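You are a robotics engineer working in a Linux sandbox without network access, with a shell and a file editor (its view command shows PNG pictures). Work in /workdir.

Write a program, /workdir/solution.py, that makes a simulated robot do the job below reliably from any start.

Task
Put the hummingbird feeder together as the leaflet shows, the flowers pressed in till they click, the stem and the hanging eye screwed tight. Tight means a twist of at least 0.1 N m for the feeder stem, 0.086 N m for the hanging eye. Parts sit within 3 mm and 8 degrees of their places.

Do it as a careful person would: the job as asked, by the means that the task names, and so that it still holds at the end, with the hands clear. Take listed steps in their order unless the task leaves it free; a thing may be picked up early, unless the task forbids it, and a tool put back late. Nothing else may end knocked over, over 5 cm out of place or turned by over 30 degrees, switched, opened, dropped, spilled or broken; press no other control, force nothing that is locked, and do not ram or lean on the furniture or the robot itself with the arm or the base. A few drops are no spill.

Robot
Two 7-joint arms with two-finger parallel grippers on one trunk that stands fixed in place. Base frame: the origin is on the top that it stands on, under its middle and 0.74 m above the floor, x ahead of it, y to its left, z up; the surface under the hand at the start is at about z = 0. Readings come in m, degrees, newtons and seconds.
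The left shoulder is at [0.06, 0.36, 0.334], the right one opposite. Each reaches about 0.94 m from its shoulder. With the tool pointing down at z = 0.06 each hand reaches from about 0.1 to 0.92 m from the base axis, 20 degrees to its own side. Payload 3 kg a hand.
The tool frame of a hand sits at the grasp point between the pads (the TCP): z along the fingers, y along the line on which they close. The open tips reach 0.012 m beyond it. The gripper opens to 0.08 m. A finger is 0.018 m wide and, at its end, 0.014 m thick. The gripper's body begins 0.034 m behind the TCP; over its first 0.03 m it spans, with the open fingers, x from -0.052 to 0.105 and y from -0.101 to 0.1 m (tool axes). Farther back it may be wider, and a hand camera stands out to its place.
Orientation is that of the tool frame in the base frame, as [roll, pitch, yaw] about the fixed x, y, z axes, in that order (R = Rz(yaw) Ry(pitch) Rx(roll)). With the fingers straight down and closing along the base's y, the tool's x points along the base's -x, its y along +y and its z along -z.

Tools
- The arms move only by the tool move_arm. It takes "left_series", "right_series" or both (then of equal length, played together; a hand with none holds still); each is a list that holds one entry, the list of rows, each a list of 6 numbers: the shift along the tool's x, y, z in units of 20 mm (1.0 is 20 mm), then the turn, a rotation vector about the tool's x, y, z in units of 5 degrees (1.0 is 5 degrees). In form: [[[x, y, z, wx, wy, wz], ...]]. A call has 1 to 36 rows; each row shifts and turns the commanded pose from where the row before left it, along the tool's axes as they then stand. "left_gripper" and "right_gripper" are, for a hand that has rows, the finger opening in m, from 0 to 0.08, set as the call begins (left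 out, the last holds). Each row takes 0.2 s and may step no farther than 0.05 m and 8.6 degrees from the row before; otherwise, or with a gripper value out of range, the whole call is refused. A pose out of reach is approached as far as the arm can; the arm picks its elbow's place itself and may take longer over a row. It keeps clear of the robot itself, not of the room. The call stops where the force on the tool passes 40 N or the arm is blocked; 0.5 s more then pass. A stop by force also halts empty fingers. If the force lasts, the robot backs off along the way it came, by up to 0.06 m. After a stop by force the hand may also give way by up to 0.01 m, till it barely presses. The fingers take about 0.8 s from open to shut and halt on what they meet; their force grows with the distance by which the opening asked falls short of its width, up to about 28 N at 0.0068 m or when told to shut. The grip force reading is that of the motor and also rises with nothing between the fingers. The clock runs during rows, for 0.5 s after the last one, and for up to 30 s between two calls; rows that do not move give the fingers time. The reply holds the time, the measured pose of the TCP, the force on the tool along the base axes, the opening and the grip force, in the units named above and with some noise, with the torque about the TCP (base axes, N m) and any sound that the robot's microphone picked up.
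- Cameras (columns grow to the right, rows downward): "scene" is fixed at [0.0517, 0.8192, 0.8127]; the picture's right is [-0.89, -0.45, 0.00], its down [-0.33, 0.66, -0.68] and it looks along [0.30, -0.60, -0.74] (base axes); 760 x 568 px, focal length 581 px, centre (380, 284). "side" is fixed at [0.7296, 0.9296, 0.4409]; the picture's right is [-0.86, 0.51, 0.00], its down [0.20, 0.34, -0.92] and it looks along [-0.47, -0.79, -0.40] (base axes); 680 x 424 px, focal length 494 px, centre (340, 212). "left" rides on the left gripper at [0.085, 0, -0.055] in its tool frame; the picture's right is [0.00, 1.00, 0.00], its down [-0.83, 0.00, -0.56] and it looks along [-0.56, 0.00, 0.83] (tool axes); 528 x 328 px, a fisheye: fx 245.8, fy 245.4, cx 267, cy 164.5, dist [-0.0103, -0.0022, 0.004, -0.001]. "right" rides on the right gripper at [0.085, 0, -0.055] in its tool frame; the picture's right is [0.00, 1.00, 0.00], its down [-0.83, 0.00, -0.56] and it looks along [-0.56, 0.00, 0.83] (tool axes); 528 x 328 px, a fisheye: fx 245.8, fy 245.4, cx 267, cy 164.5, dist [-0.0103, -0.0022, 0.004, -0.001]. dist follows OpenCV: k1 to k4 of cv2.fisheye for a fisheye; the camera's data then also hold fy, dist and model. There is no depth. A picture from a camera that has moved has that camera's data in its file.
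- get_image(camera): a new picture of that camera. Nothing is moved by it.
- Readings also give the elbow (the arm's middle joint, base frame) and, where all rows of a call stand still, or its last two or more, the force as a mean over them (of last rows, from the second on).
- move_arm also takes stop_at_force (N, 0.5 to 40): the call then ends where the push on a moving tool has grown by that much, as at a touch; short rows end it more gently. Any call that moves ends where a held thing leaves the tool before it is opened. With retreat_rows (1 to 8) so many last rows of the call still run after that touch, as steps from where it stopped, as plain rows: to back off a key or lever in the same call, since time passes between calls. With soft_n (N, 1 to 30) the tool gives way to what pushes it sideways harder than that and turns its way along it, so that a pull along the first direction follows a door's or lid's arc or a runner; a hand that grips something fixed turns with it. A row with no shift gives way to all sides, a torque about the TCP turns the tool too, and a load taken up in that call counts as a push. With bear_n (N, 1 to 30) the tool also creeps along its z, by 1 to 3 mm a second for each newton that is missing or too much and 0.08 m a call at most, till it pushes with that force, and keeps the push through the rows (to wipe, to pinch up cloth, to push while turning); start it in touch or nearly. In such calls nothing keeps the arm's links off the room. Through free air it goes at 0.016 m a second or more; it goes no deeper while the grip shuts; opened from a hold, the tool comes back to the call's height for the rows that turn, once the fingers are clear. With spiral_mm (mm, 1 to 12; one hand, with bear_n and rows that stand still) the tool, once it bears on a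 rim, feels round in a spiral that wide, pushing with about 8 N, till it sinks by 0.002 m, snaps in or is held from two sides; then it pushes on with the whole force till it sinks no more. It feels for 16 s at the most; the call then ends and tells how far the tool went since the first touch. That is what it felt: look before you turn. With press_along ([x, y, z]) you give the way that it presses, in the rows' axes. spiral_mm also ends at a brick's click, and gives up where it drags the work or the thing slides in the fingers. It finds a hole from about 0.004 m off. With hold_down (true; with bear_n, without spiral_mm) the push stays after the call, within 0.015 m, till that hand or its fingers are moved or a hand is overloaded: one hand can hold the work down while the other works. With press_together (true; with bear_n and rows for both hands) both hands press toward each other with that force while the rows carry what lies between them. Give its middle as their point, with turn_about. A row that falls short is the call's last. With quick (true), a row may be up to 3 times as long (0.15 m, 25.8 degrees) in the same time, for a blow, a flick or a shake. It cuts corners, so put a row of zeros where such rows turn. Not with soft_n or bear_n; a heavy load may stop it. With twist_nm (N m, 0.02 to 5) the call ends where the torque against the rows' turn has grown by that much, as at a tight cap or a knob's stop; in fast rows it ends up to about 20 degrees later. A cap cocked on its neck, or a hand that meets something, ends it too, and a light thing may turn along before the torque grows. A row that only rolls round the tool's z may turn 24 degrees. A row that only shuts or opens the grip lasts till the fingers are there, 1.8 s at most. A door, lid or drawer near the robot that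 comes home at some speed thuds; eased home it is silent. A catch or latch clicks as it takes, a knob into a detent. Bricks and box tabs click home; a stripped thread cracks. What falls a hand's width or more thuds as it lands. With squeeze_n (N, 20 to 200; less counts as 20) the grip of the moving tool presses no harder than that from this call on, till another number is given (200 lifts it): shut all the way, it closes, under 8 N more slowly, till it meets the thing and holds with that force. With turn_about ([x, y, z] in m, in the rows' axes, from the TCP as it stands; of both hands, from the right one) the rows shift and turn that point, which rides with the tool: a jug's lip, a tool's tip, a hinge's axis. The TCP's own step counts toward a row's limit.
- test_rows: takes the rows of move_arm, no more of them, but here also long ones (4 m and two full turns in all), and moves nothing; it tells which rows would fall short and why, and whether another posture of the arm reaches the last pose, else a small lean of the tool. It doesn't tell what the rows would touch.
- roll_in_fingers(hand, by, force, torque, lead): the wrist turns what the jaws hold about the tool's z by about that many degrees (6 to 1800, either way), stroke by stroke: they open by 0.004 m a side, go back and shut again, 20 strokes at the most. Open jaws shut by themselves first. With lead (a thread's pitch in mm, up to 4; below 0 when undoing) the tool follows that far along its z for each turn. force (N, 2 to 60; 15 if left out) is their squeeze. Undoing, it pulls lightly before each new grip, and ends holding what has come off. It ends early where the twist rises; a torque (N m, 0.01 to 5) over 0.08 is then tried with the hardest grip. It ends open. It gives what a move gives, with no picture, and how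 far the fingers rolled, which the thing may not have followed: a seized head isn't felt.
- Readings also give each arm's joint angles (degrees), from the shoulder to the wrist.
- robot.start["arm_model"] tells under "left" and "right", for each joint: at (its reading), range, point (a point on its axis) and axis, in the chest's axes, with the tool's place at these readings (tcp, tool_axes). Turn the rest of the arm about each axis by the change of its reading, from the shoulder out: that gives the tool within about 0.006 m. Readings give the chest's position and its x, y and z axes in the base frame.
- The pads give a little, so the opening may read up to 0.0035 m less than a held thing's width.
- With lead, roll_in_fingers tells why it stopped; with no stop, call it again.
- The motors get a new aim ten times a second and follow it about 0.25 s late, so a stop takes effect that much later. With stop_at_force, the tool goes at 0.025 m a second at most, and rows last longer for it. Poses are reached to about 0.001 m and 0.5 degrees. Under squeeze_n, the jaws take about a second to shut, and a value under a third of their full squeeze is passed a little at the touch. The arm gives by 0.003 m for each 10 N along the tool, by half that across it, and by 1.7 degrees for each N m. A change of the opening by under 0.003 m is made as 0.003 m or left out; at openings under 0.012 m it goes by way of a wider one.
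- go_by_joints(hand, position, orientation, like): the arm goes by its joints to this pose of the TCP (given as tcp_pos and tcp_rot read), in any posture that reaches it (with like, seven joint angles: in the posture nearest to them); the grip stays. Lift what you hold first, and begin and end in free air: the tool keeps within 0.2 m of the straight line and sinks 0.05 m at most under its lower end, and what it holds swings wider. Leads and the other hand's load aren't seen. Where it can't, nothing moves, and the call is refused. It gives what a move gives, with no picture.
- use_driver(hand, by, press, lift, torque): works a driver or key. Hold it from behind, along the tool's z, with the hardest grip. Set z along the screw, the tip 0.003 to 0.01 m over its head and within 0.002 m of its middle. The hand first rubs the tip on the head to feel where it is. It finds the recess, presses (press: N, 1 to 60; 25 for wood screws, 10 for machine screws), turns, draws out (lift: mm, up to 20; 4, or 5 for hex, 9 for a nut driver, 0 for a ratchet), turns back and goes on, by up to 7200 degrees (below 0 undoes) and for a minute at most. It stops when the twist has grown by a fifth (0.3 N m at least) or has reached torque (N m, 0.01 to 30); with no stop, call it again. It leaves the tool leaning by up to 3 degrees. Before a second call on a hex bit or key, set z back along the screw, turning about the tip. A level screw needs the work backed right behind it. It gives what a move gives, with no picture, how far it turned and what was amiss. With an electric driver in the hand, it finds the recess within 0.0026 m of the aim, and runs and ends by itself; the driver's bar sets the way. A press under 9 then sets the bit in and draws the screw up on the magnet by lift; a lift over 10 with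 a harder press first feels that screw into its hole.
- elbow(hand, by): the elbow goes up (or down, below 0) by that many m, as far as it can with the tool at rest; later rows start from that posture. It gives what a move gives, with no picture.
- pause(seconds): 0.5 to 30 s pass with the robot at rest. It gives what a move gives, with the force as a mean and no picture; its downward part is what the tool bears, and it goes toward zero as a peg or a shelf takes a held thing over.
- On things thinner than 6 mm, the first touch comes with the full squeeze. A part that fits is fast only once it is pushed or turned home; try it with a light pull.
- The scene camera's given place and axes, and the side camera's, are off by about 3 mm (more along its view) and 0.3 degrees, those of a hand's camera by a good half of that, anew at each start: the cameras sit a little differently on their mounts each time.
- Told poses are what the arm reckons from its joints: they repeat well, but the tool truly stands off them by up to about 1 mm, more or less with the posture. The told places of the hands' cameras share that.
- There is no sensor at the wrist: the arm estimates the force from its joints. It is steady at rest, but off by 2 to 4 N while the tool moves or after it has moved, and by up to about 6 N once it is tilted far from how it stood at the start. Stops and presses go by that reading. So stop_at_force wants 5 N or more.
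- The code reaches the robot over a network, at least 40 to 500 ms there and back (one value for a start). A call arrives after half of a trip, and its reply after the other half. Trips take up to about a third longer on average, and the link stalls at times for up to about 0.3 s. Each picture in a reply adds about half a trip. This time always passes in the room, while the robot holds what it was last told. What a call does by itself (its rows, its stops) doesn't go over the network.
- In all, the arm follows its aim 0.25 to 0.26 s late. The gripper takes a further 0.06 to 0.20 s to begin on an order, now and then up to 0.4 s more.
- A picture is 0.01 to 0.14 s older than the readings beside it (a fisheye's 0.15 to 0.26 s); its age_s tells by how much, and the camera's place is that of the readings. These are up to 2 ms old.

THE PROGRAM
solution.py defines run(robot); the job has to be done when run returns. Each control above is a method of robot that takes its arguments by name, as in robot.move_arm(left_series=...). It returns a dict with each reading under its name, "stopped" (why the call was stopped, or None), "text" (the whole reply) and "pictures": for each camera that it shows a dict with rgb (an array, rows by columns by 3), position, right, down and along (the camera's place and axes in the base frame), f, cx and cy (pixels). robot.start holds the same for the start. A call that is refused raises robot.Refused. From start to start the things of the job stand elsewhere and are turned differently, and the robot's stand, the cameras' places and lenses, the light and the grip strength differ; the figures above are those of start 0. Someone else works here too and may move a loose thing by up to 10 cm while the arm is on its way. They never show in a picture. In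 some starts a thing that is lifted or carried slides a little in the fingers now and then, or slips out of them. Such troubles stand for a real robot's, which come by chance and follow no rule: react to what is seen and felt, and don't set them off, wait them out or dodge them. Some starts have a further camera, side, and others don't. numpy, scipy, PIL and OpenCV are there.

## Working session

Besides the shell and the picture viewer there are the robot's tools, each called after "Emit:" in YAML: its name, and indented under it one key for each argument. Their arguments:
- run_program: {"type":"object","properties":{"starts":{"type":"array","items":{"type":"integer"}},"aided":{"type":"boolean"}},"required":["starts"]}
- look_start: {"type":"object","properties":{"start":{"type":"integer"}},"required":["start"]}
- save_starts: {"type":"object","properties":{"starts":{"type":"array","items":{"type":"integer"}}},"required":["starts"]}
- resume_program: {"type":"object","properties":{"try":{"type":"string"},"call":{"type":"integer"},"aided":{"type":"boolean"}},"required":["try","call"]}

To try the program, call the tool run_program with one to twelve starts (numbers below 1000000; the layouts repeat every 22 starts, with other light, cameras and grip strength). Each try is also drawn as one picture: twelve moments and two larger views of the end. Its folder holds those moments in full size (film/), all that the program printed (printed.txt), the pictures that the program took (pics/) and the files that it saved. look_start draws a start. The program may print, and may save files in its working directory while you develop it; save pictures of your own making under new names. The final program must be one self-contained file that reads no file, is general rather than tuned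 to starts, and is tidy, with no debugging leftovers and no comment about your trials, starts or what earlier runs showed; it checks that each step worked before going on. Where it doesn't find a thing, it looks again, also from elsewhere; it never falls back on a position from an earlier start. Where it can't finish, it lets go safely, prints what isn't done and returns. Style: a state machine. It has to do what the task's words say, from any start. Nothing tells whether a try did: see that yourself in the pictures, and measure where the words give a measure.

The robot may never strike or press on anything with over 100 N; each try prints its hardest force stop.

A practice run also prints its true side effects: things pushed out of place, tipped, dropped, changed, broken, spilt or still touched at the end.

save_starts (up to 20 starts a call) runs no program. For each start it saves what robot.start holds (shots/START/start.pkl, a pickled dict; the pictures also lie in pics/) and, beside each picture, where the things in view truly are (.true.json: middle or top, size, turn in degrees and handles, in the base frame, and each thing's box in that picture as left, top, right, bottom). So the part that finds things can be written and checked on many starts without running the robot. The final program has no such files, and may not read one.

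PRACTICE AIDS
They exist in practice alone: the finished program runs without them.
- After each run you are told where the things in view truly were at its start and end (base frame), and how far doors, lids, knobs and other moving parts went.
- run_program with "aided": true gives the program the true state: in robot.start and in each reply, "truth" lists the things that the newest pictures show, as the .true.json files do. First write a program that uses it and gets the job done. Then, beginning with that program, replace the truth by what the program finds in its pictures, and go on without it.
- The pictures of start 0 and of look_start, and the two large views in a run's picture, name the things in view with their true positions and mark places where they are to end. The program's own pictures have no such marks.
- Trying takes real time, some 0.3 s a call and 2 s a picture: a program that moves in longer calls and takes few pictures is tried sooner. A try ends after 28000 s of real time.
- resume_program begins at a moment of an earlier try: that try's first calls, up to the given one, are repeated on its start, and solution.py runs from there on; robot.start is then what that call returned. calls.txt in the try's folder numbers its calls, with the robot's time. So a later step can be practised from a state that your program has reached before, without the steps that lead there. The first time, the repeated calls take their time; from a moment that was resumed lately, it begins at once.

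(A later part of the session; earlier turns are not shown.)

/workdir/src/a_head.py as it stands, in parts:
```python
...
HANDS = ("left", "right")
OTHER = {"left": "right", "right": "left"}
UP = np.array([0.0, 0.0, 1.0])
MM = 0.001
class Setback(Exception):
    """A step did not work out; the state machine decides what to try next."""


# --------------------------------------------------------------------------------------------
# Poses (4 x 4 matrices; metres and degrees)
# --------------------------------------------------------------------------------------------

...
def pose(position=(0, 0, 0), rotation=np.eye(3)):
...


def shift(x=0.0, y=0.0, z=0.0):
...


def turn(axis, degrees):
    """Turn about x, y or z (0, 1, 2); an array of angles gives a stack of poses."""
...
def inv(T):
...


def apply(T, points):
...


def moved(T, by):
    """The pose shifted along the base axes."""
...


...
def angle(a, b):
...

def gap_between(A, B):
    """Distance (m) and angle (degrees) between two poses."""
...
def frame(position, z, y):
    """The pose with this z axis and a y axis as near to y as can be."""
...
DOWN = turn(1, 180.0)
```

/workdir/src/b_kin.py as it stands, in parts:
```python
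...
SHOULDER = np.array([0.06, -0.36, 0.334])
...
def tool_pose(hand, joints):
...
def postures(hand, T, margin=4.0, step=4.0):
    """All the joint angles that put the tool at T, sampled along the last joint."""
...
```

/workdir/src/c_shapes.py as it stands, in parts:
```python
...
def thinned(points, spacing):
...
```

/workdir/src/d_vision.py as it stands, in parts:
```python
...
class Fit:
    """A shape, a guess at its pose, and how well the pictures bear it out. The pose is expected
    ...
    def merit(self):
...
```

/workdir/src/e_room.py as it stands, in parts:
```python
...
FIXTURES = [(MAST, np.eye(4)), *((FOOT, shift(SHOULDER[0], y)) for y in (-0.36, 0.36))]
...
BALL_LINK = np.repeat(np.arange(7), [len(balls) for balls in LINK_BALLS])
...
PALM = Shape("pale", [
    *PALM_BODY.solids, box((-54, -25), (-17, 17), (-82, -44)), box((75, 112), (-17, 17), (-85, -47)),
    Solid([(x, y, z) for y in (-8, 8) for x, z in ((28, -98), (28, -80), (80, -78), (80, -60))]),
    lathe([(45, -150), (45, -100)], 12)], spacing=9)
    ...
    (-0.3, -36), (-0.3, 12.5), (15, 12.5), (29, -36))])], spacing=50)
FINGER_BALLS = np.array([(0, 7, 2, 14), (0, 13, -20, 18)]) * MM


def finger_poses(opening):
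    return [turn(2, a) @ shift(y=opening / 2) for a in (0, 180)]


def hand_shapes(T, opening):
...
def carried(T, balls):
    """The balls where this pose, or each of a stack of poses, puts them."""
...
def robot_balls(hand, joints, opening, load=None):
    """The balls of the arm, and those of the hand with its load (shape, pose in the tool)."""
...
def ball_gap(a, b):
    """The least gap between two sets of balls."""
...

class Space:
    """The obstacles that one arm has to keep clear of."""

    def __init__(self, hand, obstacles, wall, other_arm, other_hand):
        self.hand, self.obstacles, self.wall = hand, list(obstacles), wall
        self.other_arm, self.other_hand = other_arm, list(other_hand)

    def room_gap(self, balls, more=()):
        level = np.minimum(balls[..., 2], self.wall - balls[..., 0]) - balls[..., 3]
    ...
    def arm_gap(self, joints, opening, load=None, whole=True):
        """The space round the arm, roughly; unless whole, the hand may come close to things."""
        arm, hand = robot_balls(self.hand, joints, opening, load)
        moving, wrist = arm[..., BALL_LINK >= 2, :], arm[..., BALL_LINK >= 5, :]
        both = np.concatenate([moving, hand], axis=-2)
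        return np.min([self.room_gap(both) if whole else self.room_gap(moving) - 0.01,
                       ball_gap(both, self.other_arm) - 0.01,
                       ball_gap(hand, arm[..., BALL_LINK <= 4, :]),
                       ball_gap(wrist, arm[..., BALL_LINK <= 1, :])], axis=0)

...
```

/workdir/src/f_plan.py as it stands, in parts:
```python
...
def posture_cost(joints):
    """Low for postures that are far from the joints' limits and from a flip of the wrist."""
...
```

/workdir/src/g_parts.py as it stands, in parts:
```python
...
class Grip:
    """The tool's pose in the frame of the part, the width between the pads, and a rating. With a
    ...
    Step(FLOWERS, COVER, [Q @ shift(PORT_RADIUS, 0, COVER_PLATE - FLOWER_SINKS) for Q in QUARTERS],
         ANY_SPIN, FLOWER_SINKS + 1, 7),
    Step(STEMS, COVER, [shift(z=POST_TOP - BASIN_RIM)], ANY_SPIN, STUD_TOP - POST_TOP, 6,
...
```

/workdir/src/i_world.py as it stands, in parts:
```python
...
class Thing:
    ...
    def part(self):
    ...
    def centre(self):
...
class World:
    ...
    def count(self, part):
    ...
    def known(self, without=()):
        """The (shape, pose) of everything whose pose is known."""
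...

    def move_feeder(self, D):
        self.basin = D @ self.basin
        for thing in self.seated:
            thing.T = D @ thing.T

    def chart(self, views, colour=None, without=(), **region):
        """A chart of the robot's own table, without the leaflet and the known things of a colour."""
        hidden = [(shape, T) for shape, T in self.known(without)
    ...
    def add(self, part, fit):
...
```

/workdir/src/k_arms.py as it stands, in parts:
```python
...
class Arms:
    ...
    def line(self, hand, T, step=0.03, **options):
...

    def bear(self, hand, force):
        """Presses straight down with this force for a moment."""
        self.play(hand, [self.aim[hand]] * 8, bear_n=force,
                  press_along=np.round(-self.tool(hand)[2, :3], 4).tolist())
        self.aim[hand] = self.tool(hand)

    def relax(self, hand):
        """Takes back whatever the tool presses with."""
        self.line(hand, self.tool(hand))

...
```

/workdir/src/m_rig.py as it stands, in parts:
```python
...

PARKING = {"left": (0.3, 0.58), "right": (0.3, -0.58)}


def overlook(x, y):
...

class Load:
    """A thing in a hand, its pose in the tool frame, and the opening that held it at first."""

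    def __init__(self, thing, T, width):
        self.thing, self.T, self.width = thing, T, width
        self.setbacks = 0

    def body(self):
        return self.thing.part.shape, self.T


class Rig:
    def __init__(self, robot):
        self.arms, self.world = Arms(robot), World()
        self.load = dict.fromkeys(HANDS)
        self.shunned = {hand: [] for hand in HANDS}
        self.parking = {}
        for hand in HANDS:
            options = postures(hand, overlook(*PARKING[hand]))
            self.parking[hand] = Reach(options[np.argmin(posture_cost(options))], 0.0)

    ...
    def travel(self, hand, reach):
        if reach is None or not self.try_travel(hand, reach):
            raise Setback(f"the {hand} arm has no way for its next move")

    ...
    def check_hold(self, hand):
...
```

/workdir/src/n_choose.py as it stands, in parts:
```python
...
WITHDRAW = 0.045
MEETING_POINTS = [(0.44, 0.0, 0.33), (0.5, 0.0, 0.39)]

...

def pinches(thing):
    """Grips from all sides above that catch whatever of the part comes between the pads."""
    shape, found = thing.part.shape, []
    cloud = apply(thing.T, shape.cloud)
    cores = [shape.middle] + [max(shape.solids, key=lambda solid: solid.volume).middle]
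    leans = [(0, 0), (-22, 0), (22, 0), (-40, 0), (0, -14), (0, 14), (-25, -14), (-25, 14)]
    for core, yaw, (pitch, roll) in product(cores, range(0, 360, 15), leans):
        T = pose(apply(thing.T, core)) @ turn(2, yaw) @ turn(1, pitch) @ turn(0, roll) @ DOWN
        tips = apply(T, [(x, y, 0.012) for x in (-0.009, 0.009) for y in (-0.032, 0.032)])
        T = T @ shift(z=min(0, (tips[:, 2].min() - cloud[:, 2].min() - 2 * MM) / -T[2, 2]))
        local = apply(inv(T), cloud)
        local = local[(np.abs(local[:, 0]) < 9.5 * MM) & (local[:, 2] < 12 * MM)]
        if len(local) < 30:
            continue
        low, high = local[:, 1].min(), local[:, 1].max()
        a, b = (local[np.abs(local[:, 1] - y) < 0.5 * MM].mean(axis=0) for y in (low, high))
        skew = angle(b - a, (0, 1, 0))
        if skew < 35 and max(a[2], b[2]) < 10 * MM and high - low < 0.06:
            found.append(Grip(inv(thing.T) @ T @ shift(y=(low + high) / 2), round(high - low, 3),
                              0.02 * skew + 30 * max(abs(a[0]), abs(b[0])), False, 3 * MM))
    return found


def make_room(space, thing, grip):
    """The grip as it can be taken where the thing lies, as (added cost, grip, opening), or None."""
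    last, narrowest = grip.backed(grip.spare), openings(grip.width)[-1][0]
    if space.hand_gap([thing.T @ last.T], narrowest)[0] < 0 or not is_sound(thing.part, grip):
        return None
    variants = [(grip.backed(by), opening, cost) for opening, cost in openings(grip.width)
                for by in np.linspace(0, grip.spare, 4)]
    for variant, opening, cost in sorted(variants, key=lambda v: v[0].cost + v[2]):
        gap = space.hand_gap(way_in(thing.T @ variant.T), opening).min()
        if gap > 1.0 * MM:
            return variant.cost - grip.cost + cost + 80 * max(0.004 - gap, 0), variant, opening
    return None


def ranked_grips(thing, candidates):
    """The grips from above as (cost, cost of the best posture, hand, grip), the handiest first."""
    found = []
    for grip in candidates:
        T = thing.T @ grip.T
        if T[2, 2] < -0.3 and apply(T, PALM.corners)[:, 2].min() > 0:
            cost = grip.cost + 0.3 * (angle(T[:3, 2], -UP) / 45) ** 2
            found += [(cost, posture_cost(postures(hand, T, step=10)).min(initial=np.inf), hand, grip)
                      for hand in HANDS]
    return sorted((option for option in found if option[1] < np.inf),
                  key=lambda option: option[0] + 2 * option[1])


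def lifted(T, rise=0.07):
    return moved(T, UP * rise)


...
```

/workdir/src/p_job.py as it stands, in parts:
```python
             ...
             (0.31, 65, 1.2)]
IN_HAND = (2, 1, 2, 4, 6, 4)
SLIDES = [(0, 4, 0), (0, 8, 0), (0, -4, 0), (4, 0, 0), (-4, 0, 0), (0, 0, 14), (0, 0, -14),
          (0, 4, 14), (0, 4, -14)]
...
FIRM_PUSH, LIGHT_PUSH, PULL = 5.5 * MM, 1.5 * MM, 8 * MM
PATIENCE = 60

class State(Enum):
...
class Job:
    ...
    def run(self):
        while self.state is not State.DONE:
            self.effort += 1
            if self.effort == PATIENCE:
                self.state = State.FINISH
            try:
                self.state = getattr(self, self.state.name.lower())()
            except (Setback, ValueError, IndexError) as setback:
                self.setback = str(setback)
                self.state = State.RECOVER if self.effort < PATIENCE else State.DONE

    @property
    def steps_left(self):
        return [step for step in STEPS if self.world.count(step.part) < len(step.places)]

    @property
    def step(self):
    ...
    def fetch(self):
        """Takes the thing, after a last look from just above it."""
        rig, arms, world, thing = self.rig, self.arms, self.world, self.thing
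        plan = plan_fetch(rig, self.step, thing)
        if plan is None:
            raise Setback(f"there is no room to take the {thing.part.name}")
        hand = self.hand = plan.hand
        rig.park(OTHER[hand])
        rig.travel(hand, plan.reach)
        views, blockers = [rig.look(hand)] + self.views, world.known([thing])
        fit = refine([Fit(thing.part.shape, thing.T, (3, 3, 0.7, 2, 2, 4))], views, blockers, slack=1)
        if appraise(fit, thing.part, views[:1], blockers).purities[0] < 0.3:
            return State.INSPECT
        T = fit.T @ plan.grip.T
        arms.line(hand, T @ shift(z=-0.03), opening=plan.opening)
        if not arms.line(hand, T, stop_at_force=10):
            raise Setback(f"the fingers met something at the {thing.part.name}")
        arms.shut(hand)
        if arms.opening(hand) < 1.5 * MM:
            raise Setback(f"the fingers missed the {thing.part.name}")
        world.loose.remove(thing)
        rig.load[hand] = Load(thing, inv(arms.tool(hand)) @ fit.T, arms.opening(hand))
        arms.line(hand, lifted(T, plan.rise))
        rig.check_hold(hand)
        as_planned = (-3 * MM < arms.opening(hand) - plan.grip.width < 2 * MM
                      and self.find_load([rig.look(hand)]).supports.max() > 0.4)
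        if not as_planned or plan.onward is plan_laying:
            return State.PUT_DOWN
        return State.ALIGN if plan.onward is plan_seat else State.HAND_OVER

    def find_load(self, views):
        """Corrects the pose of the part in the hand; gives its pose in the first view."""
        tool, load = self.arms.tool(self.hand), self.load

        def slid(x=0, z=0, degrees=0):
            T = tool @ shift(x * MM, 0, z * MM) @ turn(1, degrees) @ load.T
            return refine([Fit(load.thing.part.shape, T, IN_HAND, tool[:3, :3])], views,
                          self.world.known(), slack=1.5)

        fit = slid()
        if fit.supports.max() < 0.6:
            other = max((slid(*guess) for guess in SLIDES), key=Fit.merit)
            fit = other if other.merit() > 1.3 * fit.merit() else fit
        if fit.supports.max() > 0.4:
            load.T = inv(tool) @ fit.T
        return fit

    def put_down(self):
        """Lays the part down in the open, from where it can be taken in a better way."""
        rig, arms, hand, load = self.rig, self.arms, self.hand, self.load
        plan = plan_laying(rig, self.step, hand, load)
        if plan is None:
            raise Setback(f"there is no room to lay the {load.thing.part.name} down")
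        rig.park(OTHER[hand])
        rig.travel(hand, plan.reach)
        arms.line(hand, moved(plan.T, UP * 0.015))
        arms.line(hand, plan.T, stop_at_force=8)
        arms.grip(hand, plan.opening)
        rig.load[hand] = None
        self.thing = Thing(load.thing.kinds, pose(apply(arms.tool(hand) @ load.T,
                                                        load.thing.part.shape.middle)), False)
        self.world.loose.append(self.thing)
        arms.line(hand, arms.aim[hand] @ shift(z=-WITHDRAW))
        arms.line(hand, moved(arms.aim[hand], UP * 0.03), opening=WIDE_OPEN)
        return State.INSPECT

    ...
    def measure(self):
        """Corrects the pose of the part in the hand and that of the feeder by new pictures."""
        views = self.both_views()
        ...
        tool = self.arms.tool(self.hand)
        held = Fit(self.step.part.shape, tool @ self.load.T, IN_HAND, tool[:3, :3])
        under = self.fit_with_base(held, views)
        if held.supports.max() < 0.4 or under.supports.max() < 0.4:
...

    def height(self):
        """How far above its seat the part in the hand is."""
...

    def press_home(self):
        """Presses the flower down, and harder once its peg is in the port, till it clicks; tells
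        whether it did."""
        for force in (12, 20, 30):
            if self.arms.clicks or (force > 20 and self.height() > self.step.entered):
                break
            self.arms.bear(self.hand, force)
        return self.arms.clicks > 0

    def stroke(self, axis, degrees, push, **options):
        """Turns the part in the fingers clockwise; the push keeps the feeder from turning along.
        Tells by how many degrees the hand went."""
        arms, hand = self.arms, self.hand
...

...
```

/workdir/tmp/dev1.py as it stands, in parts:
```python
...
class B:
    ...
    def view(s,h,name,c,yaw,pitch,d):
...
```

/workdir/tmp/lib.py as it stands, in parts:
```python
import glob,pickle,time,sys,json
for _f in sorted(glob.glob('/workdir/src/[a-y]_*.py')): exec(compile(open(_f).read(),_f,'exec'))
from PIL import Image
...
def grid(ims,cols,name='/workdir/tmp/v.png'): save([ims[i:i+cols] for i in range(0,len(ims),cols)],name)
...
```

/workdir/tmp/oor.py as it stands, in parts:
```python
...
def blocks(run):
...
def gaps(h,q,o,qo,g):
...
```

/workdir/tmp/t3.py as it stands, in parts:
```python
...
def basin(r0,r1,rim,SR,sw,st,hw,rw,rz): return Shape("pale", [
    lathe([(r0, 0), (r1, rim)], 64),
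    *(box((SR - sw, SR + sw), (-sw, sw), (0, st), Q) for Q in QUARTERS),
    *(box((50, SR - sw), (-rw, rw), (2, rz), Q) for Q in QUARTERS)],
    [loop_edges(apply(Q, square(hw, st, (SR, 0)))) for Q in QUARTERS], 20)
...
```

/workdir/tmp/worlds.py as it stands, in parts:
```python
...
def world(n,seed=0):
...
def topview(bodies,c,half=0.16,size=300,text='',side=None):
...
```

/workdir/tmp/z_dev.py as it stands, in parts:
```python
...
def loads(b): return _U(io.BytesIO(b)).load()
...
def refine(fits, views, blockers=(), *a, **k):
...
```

```bash
cd /workdir; export OMP_NUM_THREADS=1 OPENBLAS_NUM_THREADS=1; cat > tmp/ref.py <<'E'
__name__='x'
exec(open('tmp/oor.py').read())
seen=set()
def base_d(h,q):
    arm,hand=robot_balls(h,q,0.08); b=np.concatenate([arm[BALL_LINK>=3],hand]); out=[]
    for y in (-0.36,0.36):
        out.append((np.hypot(np.hypot(b[:,0]-0.06,b[:,1]-y),np.maximum(b[:,2]-0.334,0))-b[:,3]).min())
    return round(min(out)*1000)
for run in sorted(os.listdir('runs')):
    f=f'runs/{run}/log.txt'
    if not os.path.exists(f) or int(run[:3])<int(sys.argv[1]): continue
    B=None
    for l in open(f):
        m=re.match(r'\[(\d+) .*REFUSED go_by_joints was refused: (.*) (left|right) \[(.*?)\] \[(.*?)\]',l)
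        if m:
            h=m.group(3); a=np.array(m.group(4).split(),float); q=np.array(m.group(5).split(),float)
            if tuple(q) in seen: continue
            seen.add(tuple(q))
            B=B or {int(b.split()[0]):b for b in blocks(run)}
            n=int(m.group(1)); b=B.get(n) or B.get(n-1)
            qo=np.array(json.loads(re.search(OTHER[h]+r'_joint angles: (\[.*?\])',b).group(1)))
            path=np.linspace(a,q,20); T=tool_pose(h,path)
            g=gaps(h,q,OTHER[h],qo,0.08); g.pop('hand-own234',0)
            print(run,n,h[0],a.round().astype(int),q.astype(int),(T[-1,:3,3]*1000).round().astype(int),'base',base_d(h,q),g,m.group(2)[:25] if 'no way' not in m.group(2) else '')
E
python tmp/ref.py 14
```

```text
020_start1 274 l [ 26  17 -43 148  31  24  98] [ 37  -9  -7 130  56  47 -97] [502  18 383] base 271 {} 
023_start23 217 l [ 24  16 -40 148  30  22  99] [ 41  -8 -11 130  56  47 -97] [502  17 373] base 271 {} 
025_start23 382 l [ 30  18 -45 147  35  24  96] [  41  -12   -6  143   66   39 -105] [441  22 310] base 271 {} 
026_start23 366 l [ 20  15 -36 149  28  19 100] [ 37  -8  -7 130  57  47 -97] [502  16 374] base 271 {} 
027_start1 405 r [ 37  -1  14 154 -47  94  -2] [  8  14  15 160 -72 130  35] [ 328 -468  295] base 153 {} 
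027_start12 172 r [  -1  -19  -45  152  -22   54 -141] [   2  -51  -84  169  -65   62 -137] [ 179 -580  108] base 113 {'fore-own': -11} 
027_start4 377 l [ 80 -15 -42 144 -41  46   2] [ 89 -56 -89 166 -79  59  35] [339 253 108] base 119 {'fore-own': -12} 
027_start6 314 l [ 53  60   5  65 -38  42 -89] [ 71 -12 -47 135  83  54  55] [505  37 385] base 271 {} 
027_start6 314 l [ 53  60   5  65 -38  42 -89] [ 67 -23 -38 124  64  52  83] [504  37 556] base 271 {} 
```

```bash
cd /workdir; cat tmp/t20.py tmp/worlds.py
```

```text
exec(open('tmp/lib.py').read()); exec(open('tmp/worlds.py').read())
def seat(j,th,place=None):
    st=j.step; w=j.world; w.loose.remove(th); th.T=w.base(st)@w.free_places(st)[0]; w.seated.append(th)
for n in map(int,sys.argv[1:]):
    j=job_for(n); w=j.world; out=[]; t0=time.time()
    while j.steps_left:
        ths=[t for t in w.loose if t.part is j.step.part]
        if not ths: out.append('missing '+j.step.part.name); w.loose.append(Thing((j.step.part,),np.eye(4))); seat(j,w.loose[-1]); continue
        th=min(ths,key=lambda t:np.linalg.norm(t.centre-w.basin[:3,3])); t=time.time(); p=plan_fetch(j.rig,j.step,th); t=time.time()-t
        tag='%s(%.2f,%.2f t%.0f)'%(th.part.name.split()[-1],*th.centre[:2],angle(th.T[:3,2],UP))
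        if p is None: out.append(tag+' NONE')
        elif p.onward is not plan_seat or p.cost>5 or t>8: out.append(tag+' %s %s %.1f %.0fs'%(p.onward.__name__[5:9],p.hand[0],p.cost,t))
        seat(j,th)
    print(n,'; '.join(out),'| %.0fs'%(time.time()-t0),flush=True)
KIND=dict(perch=PERCHES,flower=FLOWERS,eye=EYES,cover=COVERS,guard=GUARDS,bead=BEADS,moat=MOATS,stem=STEMS)
BB=dict(perch=(13.4,0,17.9),flower=(0,0,12),eye=(0,0,19.3),cover=(0,0,11),guard=(0,0,24),bead=(0,0,9),moat=(0,0,15),stem=(0,0,75))
def truths(n):
    T={}
    for m in (n,n+22):
        for f in glob.glob(f'/workdir/shots/{m}/pics/*.true.json'):
            for t in json.load(open(f))['things']:
                if not any(u['name']==t['name'] and np.linalg.norm(np.subtract(u['centre'],t['centre']))<0.01 for u in T.values()): T[len(T)]=t
    return list(T.values())
def world(n,seed=0):
    w=World(); rs=np.random.default_rng(seed); ts=truths(n); by={t['name'].split()[-1]:t for t in ts}
    flat=lambda t:pose([*t['centre'][:2],0])@turn(2,t['yaw'])
    w.basin=flat(by['basin']); w.block=flat(by['stem'])@shift(0.037,-0.073)@turn(2,90)
    if 'leaflet' in by: w.leaflet=flat(by['leaflet'])@turn(2,90)@shift(-0.0965)
    else: w.leaflet=pose([0.67-0.0965+(0.09 if n==14 else 0),by['stem']['centre'][1]+0.23,0])
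    ys=[t['centre'][1] for t in ts if t['name'].split()[-1] in KIND]; mid=(min(ys)+max(ys))/2; w.ends=(min(mid-0.64,-0.46),max(mid+0.64,0.45))
    for t in ts:
        k=t['name'].split()[-1]; a=t['tilt']
        if k not in KIND: continue
        R=np.eye(4)
        if k=='perch': R=turn(1,36) if a==36 else turn(1,-25)@turn(0,90) if a==90 else turn(1,23)@turn(0,180) if a==157 else turn(1,-a)
        if k=='eye': R=turn(0,90)
        c=np.array(t['centre'])
        if k=='flower' and a>4:
            R=turn(2,rs.uniform(0,360))@turn(1,a)
            if a<90:
                u=(inv(w.block)@[*c,1])[:2]; d=np.abs(u)-(0.1,0.14); v=np.zeros(3); v[np.argmax(d)]=-np.sign(u[np.argmax(d)]); R=turn(2,heading(w.block[:3,:3]@v)-t['yaw'])@turn(1,a)
        T=pose(c)@turn(2,t['yaw'])@R@pose(-np.array(BB[k])*MM)
        w.loose.append(Thing((KIND[k],),w.rested(KIND[k],T)))
    return w
def job_for(n,seed=0):
    j=faked(state('010_start4',25,'choose')); j.world=j.rig.world=world(n,seed); j.rig.shunned={h:[] for h in HANDS}
    for h in HANDS: j.arms.robot.q[h]=j.rig.parking[h].joints.copy()
    j.arms.pause(); j.arms.aim={h:j.arms.tool(h) for h in HANDS}
    return j
COL=dict(red=(220,40,40),yellow=(240,220,40),brass=(190,140,40),teal=(40,180,200),green=(40,140,70),pale=(215,215,215),dark=(70,70,70))
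def topview(bodies,c,half=0.16,size=300,text='',side=None):
    im=np.full((size,size,3),120,np.uint8)
    items=sorted(((apply(T,s.corners),shape.cue) for shape,T in bodies for s in shape.bodies),key=lambda p:p[0][:,2].max())
    for p,cue in items:
        uv=np.c_[-(p[:,1]-c[1]),-(p[:,0]-c[0])]*size/(2*half)+size/2
        h=cv2.convexHull((uv*16).astype(np.int32)); cv2.fillConvexPoly(im,h,COL[cue],cv2.LINE_AA,4); cv2.polylines(im,[h],True,(0,0,0),1,cv2.LINE_AA,4)
    cv2.putText(im,text,(2,12),0,0.45,(0,0,255),1); return im
```

```bash
cd /workdir; cat > tmp/ed.py <<'E'
def sub(f,a,b,n=1):
    p='/workdir/src/'+f+'.py' if '/' not in f else f; s=open(p).read()
    assert s.count(a)>=1, ('missing',f,a[:60])
    assert n==0 or s.count(a)==n, ('count',s.count(a),f,a[:60])
    open(p,'w').write(s.replace(a,b))
def span(f,a,b,new):
    p='/workdir/src/'+f+'.py' if '/' not in f else f; s=open(p).read()
    i=s.index(a); j=s.index(b,i+1) if b else len(s)
    open(p,'w').write(s[:i]+new+s[j:])
E
python - <<'E'
exec(open('tmp/ed.py').read())
sub('a_head','''    """A step did not work out; the state machine decides what to try next."""
''','''    """A step did not work out; the state machine decides what to try next."""


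class NoWay(Setback):
    """An arm did not get to the posture that was planned; the state can plan again."""
''')
sub('i_world','''    def move_feeder(self, D):
        self.basin = D @ self.basin
        for thing in self.seated:
            thing.T = D @ thing.T
''','''    def move_feeder(self, D):
        """Moves the basin and all that is seated on it; it stays level."""
        former, T = self.basin, D @ self.basin
        self.basin = frame(T[:3, 3], UP, T[:3, 1])
        for thing in self.seated:
            thing.T = self.basin @ inv(former) @ thing.T
''')
sub('e_room','''FINGER_BALLS = np.array([(0, 7, 2, 14), (0, 13, -20, 18)]) * MM
''','''FINGER_BALLS = np.array([(0, 7, 2, 14), (0, 13, -20, 18)]) * MM

# The robot itself keeps these balls of a hand this far from the axes of its shoulders.
GUARDED_BALLS = np.array([(0, -74, -52, 34), (0, 74, -52, 34), (86, 0, -71, 29), (0, 0, -64, 58),
                          (0, -24, -2, 22), (0, 24, -2, 22)]) * MM
SHOULDER_BERTH = 0.102
''')
sub('e_room','''class Space:''','''def shoulder_gap(T):
    """How much nearer to a shoulder's axis the robot would let the tool come."""
    x, y, z, radius = np.moveaxis(carried(T, GUARDED_BALLS), -1, 0)
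    offsets = [x - SHOULDER[0], np.abs(y) + SHOULDER[1], np.maximum(z - 0.25, 0)]
    return (np.linalg.norm(offsets, axis=0) - radius).min(axis=-1) - SHOULDER_BERTH


class Space:''')
sub('e_room','''        moving, wrist = arm[..., BALL_LINK >= 2, :], arm[..., BALL_LINK >= 5, :]
''','''        moving, forearm = arm[..., BALL_LINK >= 2, :], arm[..., BALL_LINK >= 4, :]
''')
sub('e_room','''                       ball_gap(wrist, arm[..., BALL_LINK <= 1, :])], axis=0)''','''                       ball_gap(forearm, arm[..., BALL_LINK <= 1, :]) + 0.008,
                       shoulder_gap(tool_pose(self.hand, joints)) + 0.004], axis=0)''')
sub('m_rig','''            raise Setback(f"the {hand} arm has no way for its next move")''','''            raise NoWay(f"the {hand} arm has no way for its next move")''')
span('m_rig','class Load:','class Rig:','''class Load:
    """A thing in a hand, its pose in the tool frame now and as it was taken, and the opening that
    held it at first."""

    def __init__(self, thing, T, width):
        self.thing, self.T, self.taken, self.width = thing, T, T, width
        self.setbacks = 0

    def body(self):
        return self.thing.part.shape, self.T

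    def fit(self, tool):
        """A fit that expects the thing to sit in the fingers as it was taken."""
        fit = Fit(self.thing.part.shape, tool @ self.taken, AS_TAKEN, tool[:3, :3])
        fit.T = tool @ self.T
        return fit


''')
sub('m_rig','''PARKING = {"left": (0.3, 0.58), "right": (0.3, -0.58)}
''','''PARKING = {"left": (0.3, 0.58), "right": (0.3, -0.58)}
AS_TAKEN, SLID = (0.8, 0.8, 0.6, 0.6, 0.6, 3), (2, 1, 2, 4, 6, 4)
''')
sub('m_rig','''        self.shunned = {hand: [] for hand in HANDS}
''','''        self.shunned = {hand: [] for hand in HANDS}
        self.failed_grips = []
''')
sub('p_job','''IN_HAND = (2, 1, 2, 4, 6, 4)
SLIDES = [(0, 4, 0)''','''SLIDES = [(0, 4, 0)''')
span('p_job','    def find_load(self','    def put_down(self','''    def find_load(self, views):
        """Corrects the pose of the part in the hand, which may have slid or turned there; gives
        its pose in the first view."""
        tool, load, blockers = self.arms.tool(self.hand), self.load, self.world.known()

        def slid(x=0, z=0, degrees=0):
            T = tool @ shift(x * MM, 0, z * MM) @ turn(1, degrees) @ load.T
            return refine([Fit(load.thing.part.shape, T, SLID, tool[:3, :3])], views, blockers,
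                          slack=1.5)

        fit, other = refine([load.fit(tool)], views, blockers, slack=1.5), slid()
        if max(fit.supports.max(), other.supports.max()) < 0.6:
            other = max([other] + [slid(*guess) for guess in SLIDES], key=Fit.merit)
        if other.merit() > 1.3 * fit.merit() and other.supports.max() > 0.4:
            fit, load.taken = other, inv(tool) @ other.T
        if fit.supports.max() > 0.4:
            load.T = inv(tool) @ fit.T
        return fit

''')
sub('p_job','''        held = Fit(self.step.part.shape, tool @ self.load.T, IN_HAND, tool[:3, :3])
''','''        held = self.load.fit(tool)
''')
span('p_job','    def press_home(self','    def stroke(self','''    def press_home(self):
        """Presses the flower down, and harder once its peg is in the port, till it clicks; tells
        whether it did."""
        arms, hand = self.arms, self.hand
        for push in FLOWER_PUSHES:
            if arms.clicks or (push > FLOWER_PUSHES[0] and self.height() > self.step.entered):
                break
            arms.line(hand, moved(arms.tool(hand), -UP * push), step=1.5 * MM)
        arms.relax(hand)
        return arms.clicks > 0

''')
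sub('p_job','''PATIENCE = 60''','''FLOWER_PUSHES = (4 * MM, 7 * MM, 11 * MM)
PATIENCE = 60''')
sub('g_parts',"FLOWER_SINKS + 1, 7),","FLOWER_SINKS + 1, 5.5),")
span('k_arms','    def bear(self','    def relax(self','')
sub('p_job','''            except (Setback, ValueError, IndexError) as setback:
                self.setback = str(setback)
                self.state = State.RECOVER if self.effort < PATIENCE else State.DONE
''','''            except (Setback, ValueError, IndexError) as setback:
                again = isinstance(setback, NoWay) and str(setback) != self.setback
                self.setback = str(setback)
                if self.effort >= PATIENCE:
                    self.state = State.DONE
                elif not again:
                    self.state = State.RECOVER
''')
# pinches
span('n_choose','def pinches(thing):','def make_room(','''def pinches(thing):
    """Grips from all sides above that catch whatever of the part comes between the pads."""
    shape, found = thing.part.shape, []
    cloud = apply(thing.T, shape.cloud)
    cores = thinned(np.array([shape.middle] + [solid.middle for solid in shape.solids]), 0.012)
    for core, yaw, (pitch, roll) in product(cores, range(0, 360, 15), PINCH_LEANS):
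        T = pose(apply(thing.T, core)) @ turn(2, yaw) @ turn(1, pitch) @ turn(0, roll) @ DOWN
        tips = apply(T, [(x, y, 0.012) for x in (-0.009, 0.009) for y in (-0.032, 0.032)])
        T = T @ shift(z=min(0, (tips[:, 2].min() - cloud[:, 2].min() - 2 * MM) / -T[2, 2]))
        local = apply(inv(T), cloud)
        local = local[(np.abs(local[:, 0]) < 9.5 * MM) & (local[:, 2] < 12 * MM)]
        if len(local) < 30:
            continue
        low, high = local[:, 1].min(), local[:, 1].max()
        a, b = (local[np.abs(local[:, 1] - y) < 0.5 * MM].mean(axis=0) for y in (low, high))
        skew = angle(b - a, (0, 1, 0))
        if skew < 35 and max(a[2], b[2]) < 10 * MM and high - low < 0.06:
            found.append(Grip(inv(thing.T) @ T @ shift(y=(low + high) / 2), round(high - low, 3),
                              0.02 * skew + 30 * max(abs(a[0]), abs(b[0])), False, 3 * MM))
    return found


''')
sub('n_choose','''MEETING_POINTS =''','''PINCH_LEANS = [(0, 0), (-22, 0), (22, 0), (-40, 0), (40, 0), (-55, 0),
               *product((0, -25, -48), (-14, 14))]
MEETING_POINTS =''')
span('n_choose','def ranked_grips(','def lifted(','''def ranked_grips(rig, thing, candidates):
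    """The grips from above as (cost, cost of the best posture, hand, grip), the handiest first.
    Those like one that has failed come last."""
    found = []
    for grip in candidates:
        T = thing.T @ grip.T
        if T[2, 2] > -0.3 or apply(T, PALM.corners)[:, 2].min() < 0 or shoulder_gap(T) < 0:
            continue
        for hand in HANDS:
            failures = sum(hand == other and np.less(gap_between(T, F), (0.015, 25)).all()
                           for other, F in rig.failed_grips)
            found.append((grip.cost + 0.3 * (angle(T[:3, 2], -UP) / 45) ** 2 + 2 * failures,
                          posture_cost(postures(hand, T, step=10)).min(initial=np.inf), hand, grip))
    return sorted((option for option in found if option[1] < np.inf),
                  key=lambda option: option[0] + 2 * option[1])


''')
sub('n_choose','ranked_grips(thing, ','ranked_grips(rig, thing, ',0)
sub('p_job','''        T = fit.T @ plan.grip.T
        arms.line(hand, T @ shift(z=-0.03), opening=plan.opening)
''','''        T = fit.T @ plan.grip.T
        rig.failed_grips.append((hand, T))
        arms.line(hand, T @ shift(z=-0.03), opening=plan.opening)
''')
sub('p_job','''        rig.check_hold(hand)
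        as_planned =''','''        rig.check_hold(hand)
        rig.failed_grips.pop()
        as_planned =''')
sub('/workdir/tmp/worlds.py',"j.rig.shunned={h:[] for h in HANDS}","j.rig.shunned={h:[] for h in HANDS}; j.rig.failed_grips=[]; j.arms.clicks=0")
E
sed -n 1,30p src/c_shapes.py | grep -n -A6 "def thinned"; export OMP_NUM_THREADS=1 OPENBLAS_NUM_THREADS=1; (python tmp/t20.py 0 5 8 1 6 > tmp/a.txt 2>&1 &) ; python tmp/t20.py 11 19 10 12; sleep 20; cat tmp/a.txt
```

```text
11 perch(0.47,-0.42 t36) layi r 4.2 1s; perch(0.56,-0.49 t36) layi r 3.6 1s; flower(0.21,-0.59 t123) layi r 9.4 10s; stem(0.41,-0.47 t0) NONE; eye(0.43,0.24 t90) meet r 7.8 0s | 28s
19 perch(0.10,-0.20 t36) layi l 5.8 1s; perch(0.19,-0.44 t36) layi r 6.9 0s; flower(0.46,-0.13 t123) meet l 6.8 9s; eye(0.39,0.48 t90) meet l 6.4 1s | 19s
10 perch(0.53,-0.19 t36) layi l 4.4 1s; perch(0.19,-0.46 t36) NONE; perch(0.25,-0.55 t36) layi r 6.3 2s; flower(0.19,-0.37 t0) NONE; eye(0.47,0.00 t90) meet r 7.2 1s | 15s
12 perch(0.18,-0.38 t36) NONE; perch(0.47,-0.51 t90) meet r 7.6 2s; perch(0.12,-0.46 t36) NONE; flower(0.22,-0.55 t52) layi r 8.1 3s; eye(0.42,0.17 t90) meet r 6.9 0s | 15s
0 perch(0.48,-0.13 t36) NONE; perch(0.34,-0.37 t90) meet l 8.7 2s; perch(0.41,-0.38 t36) seat r 5.6 0s; flower(0.18,-0.18 t180) meet l 8.2 6s; flower(0.17,-0.32 t0) NONE; eye(0.56,0.46 t90) meet l 7.1 0s | 18s
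5 perch(0.50,-0.10 t36) layi r 4.5 1s; perch(0.24,-0.37 t36) layi r 18.1 1s; eye(0.22,0.42 t90) layi l 8.2 1s | 14s
8 flower(0.40,-0.24 t52) layi r 3.7 2s; eye(0.42,0.32 t90) meet r 7.0 0s | 14s
1 perch(0.53,-0.06 t36) layi r 4.4 1s; bead(0.63,0.60 t0) seat l 2.6 11s; eye(0.45,0.53 t90) meet l 8.4 0s | 22s
6 flower(0.21,-0.08 t123) meet l 6.1 10s; eye(0.49,0.27 t90) meet r 7.6 0s | 21s
```

```bash
cd /workdir; export OMP_NUM_THREADS=1 OPENBLAS_NUM_THREADS=1; cat > tmp/t21.py <<'E'
exec(open('tmp/lib.py').read()); exec(open('tmp/worlds.py').read())
ims=[]
for n in range(22):
    w=world(n); L=[]
    for t in w.loose:
        d=np.hypot(t.centre[0]-0.06,abs(t.centre[1])-0.36); m=np.hypot(*t.centre[:2])
        if t.small and (d<0.175 or m<0.16): L.append('%s(%.3f,%.3f) d%.0f m%.0f'%(t.part.name.split()[-1],*t.centre[:2],d*1000,m*1000))
        if not t.small and d<0.2: L.append('%s(%.3f,%.3f) d%.0f'%(t.part.name.split()[-1],*t.centre[:2],d*1000))
    print(n,'basin',w.basin[:2,3].round(2),L)
for n,c in ((0,(0.22,-0.32)),(0,(0.48,-0.13)),(10,(0.22,-0.42)),(12,(0.2,-0.45)),(11,(0.41,-0.47)),(5,(0.24,-0.37))):
    w=world(n); ims.append(topview(w.known()+FIXTURES[1:],c,0.2,380,text=str((n,c))))
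grid(ims,3)
E
python tmp/t21.py
```

```text
0 basin [0.21 0.12] ['cover(0.220,0.371) d160', 'flower(0.169,-0.317) d117 m359']
1 basin [0.22 0.17] ['flower(0.188,-0.291) d145 m346']
2 basin [0.35 0.  ] []
3 basin [0.33 0.12] []
4 basin [0.34 0.2 ] ['cover(0.114,0.521) d170']
5 basin [0.35 0.11] ['eye(0.220,0.424) d172 m477']
6 basin [0.29 0.14] ['perch(0.096,-0.209) d155 m230']
7 basin [0.32 0.15] ['perch(0.153,0.048) d326 m160', 'perch(0.204,-0.298) d156 m361']
8 basin [ 0.29 -0.05] ['cover(0.119,0.193) d177', 'perch(0.022,-0.140) d223 m142', 'flower(0.121,-0.065) d301 m137']
9 basin [0.33 0.21] ['flower(0.179,-0.243) d167 m302']
10 basin [ 0.26 -0.12] ['perch(0.195,-0.464) d170 m503', 'flower(0.194,-0.368) d134 m416']
11 basin [ 0.26 -0.22] []
12 basin [ 0.35 -0.25] ['perch(0.119,-0.462) d118 m477', 'perch(0.184,-0.376) d125 m419']
13 basin [0.21 0.05] ['flower(0.196,-0.316) d143 m372']
14 basin [ 0.45 -0.11] ['eye(0.191,0.323) d136 m376']
15 basin [0.32 0.2 ] []
16 basin [0.29 0.19] ['cover(0.216,0.419) d167', 'perch(0.073,-0.204) d156 m217']
17 basin [0.34 0.07] ['flower(0.232,-0.372) d172 m438']
18 basin [ 0.34 -0.22] ['flower(0.190,-0.255) d167 m318']
19 basin [0.35 0.04] ['perch(0.097,-0.198) d166 m221', 'perch(0.114,-0.077) d288 m138', 'perch(0.187,-0.437) d148 m475', 'flower(0.196,-0.261) d168 m326']
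20 basin [0.17 0.17] ['perch(0.134,-0.223) d156 m260']
21 basin [0.37 0.22] ['cover(0.220,0.468) d193']
```

View /workdir/tmp/v.png

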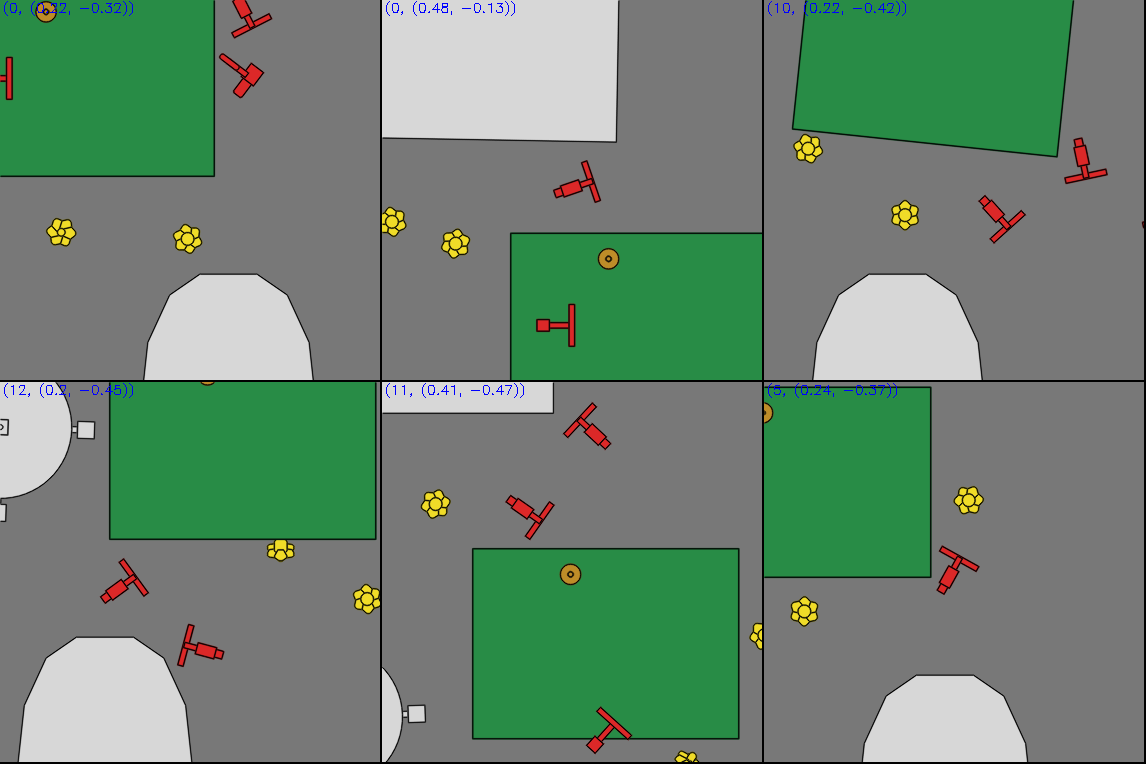

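```bash
cd /workdir
tmp/build.sh tmp/z_dev.py
```

```text
2842 solution.py
```

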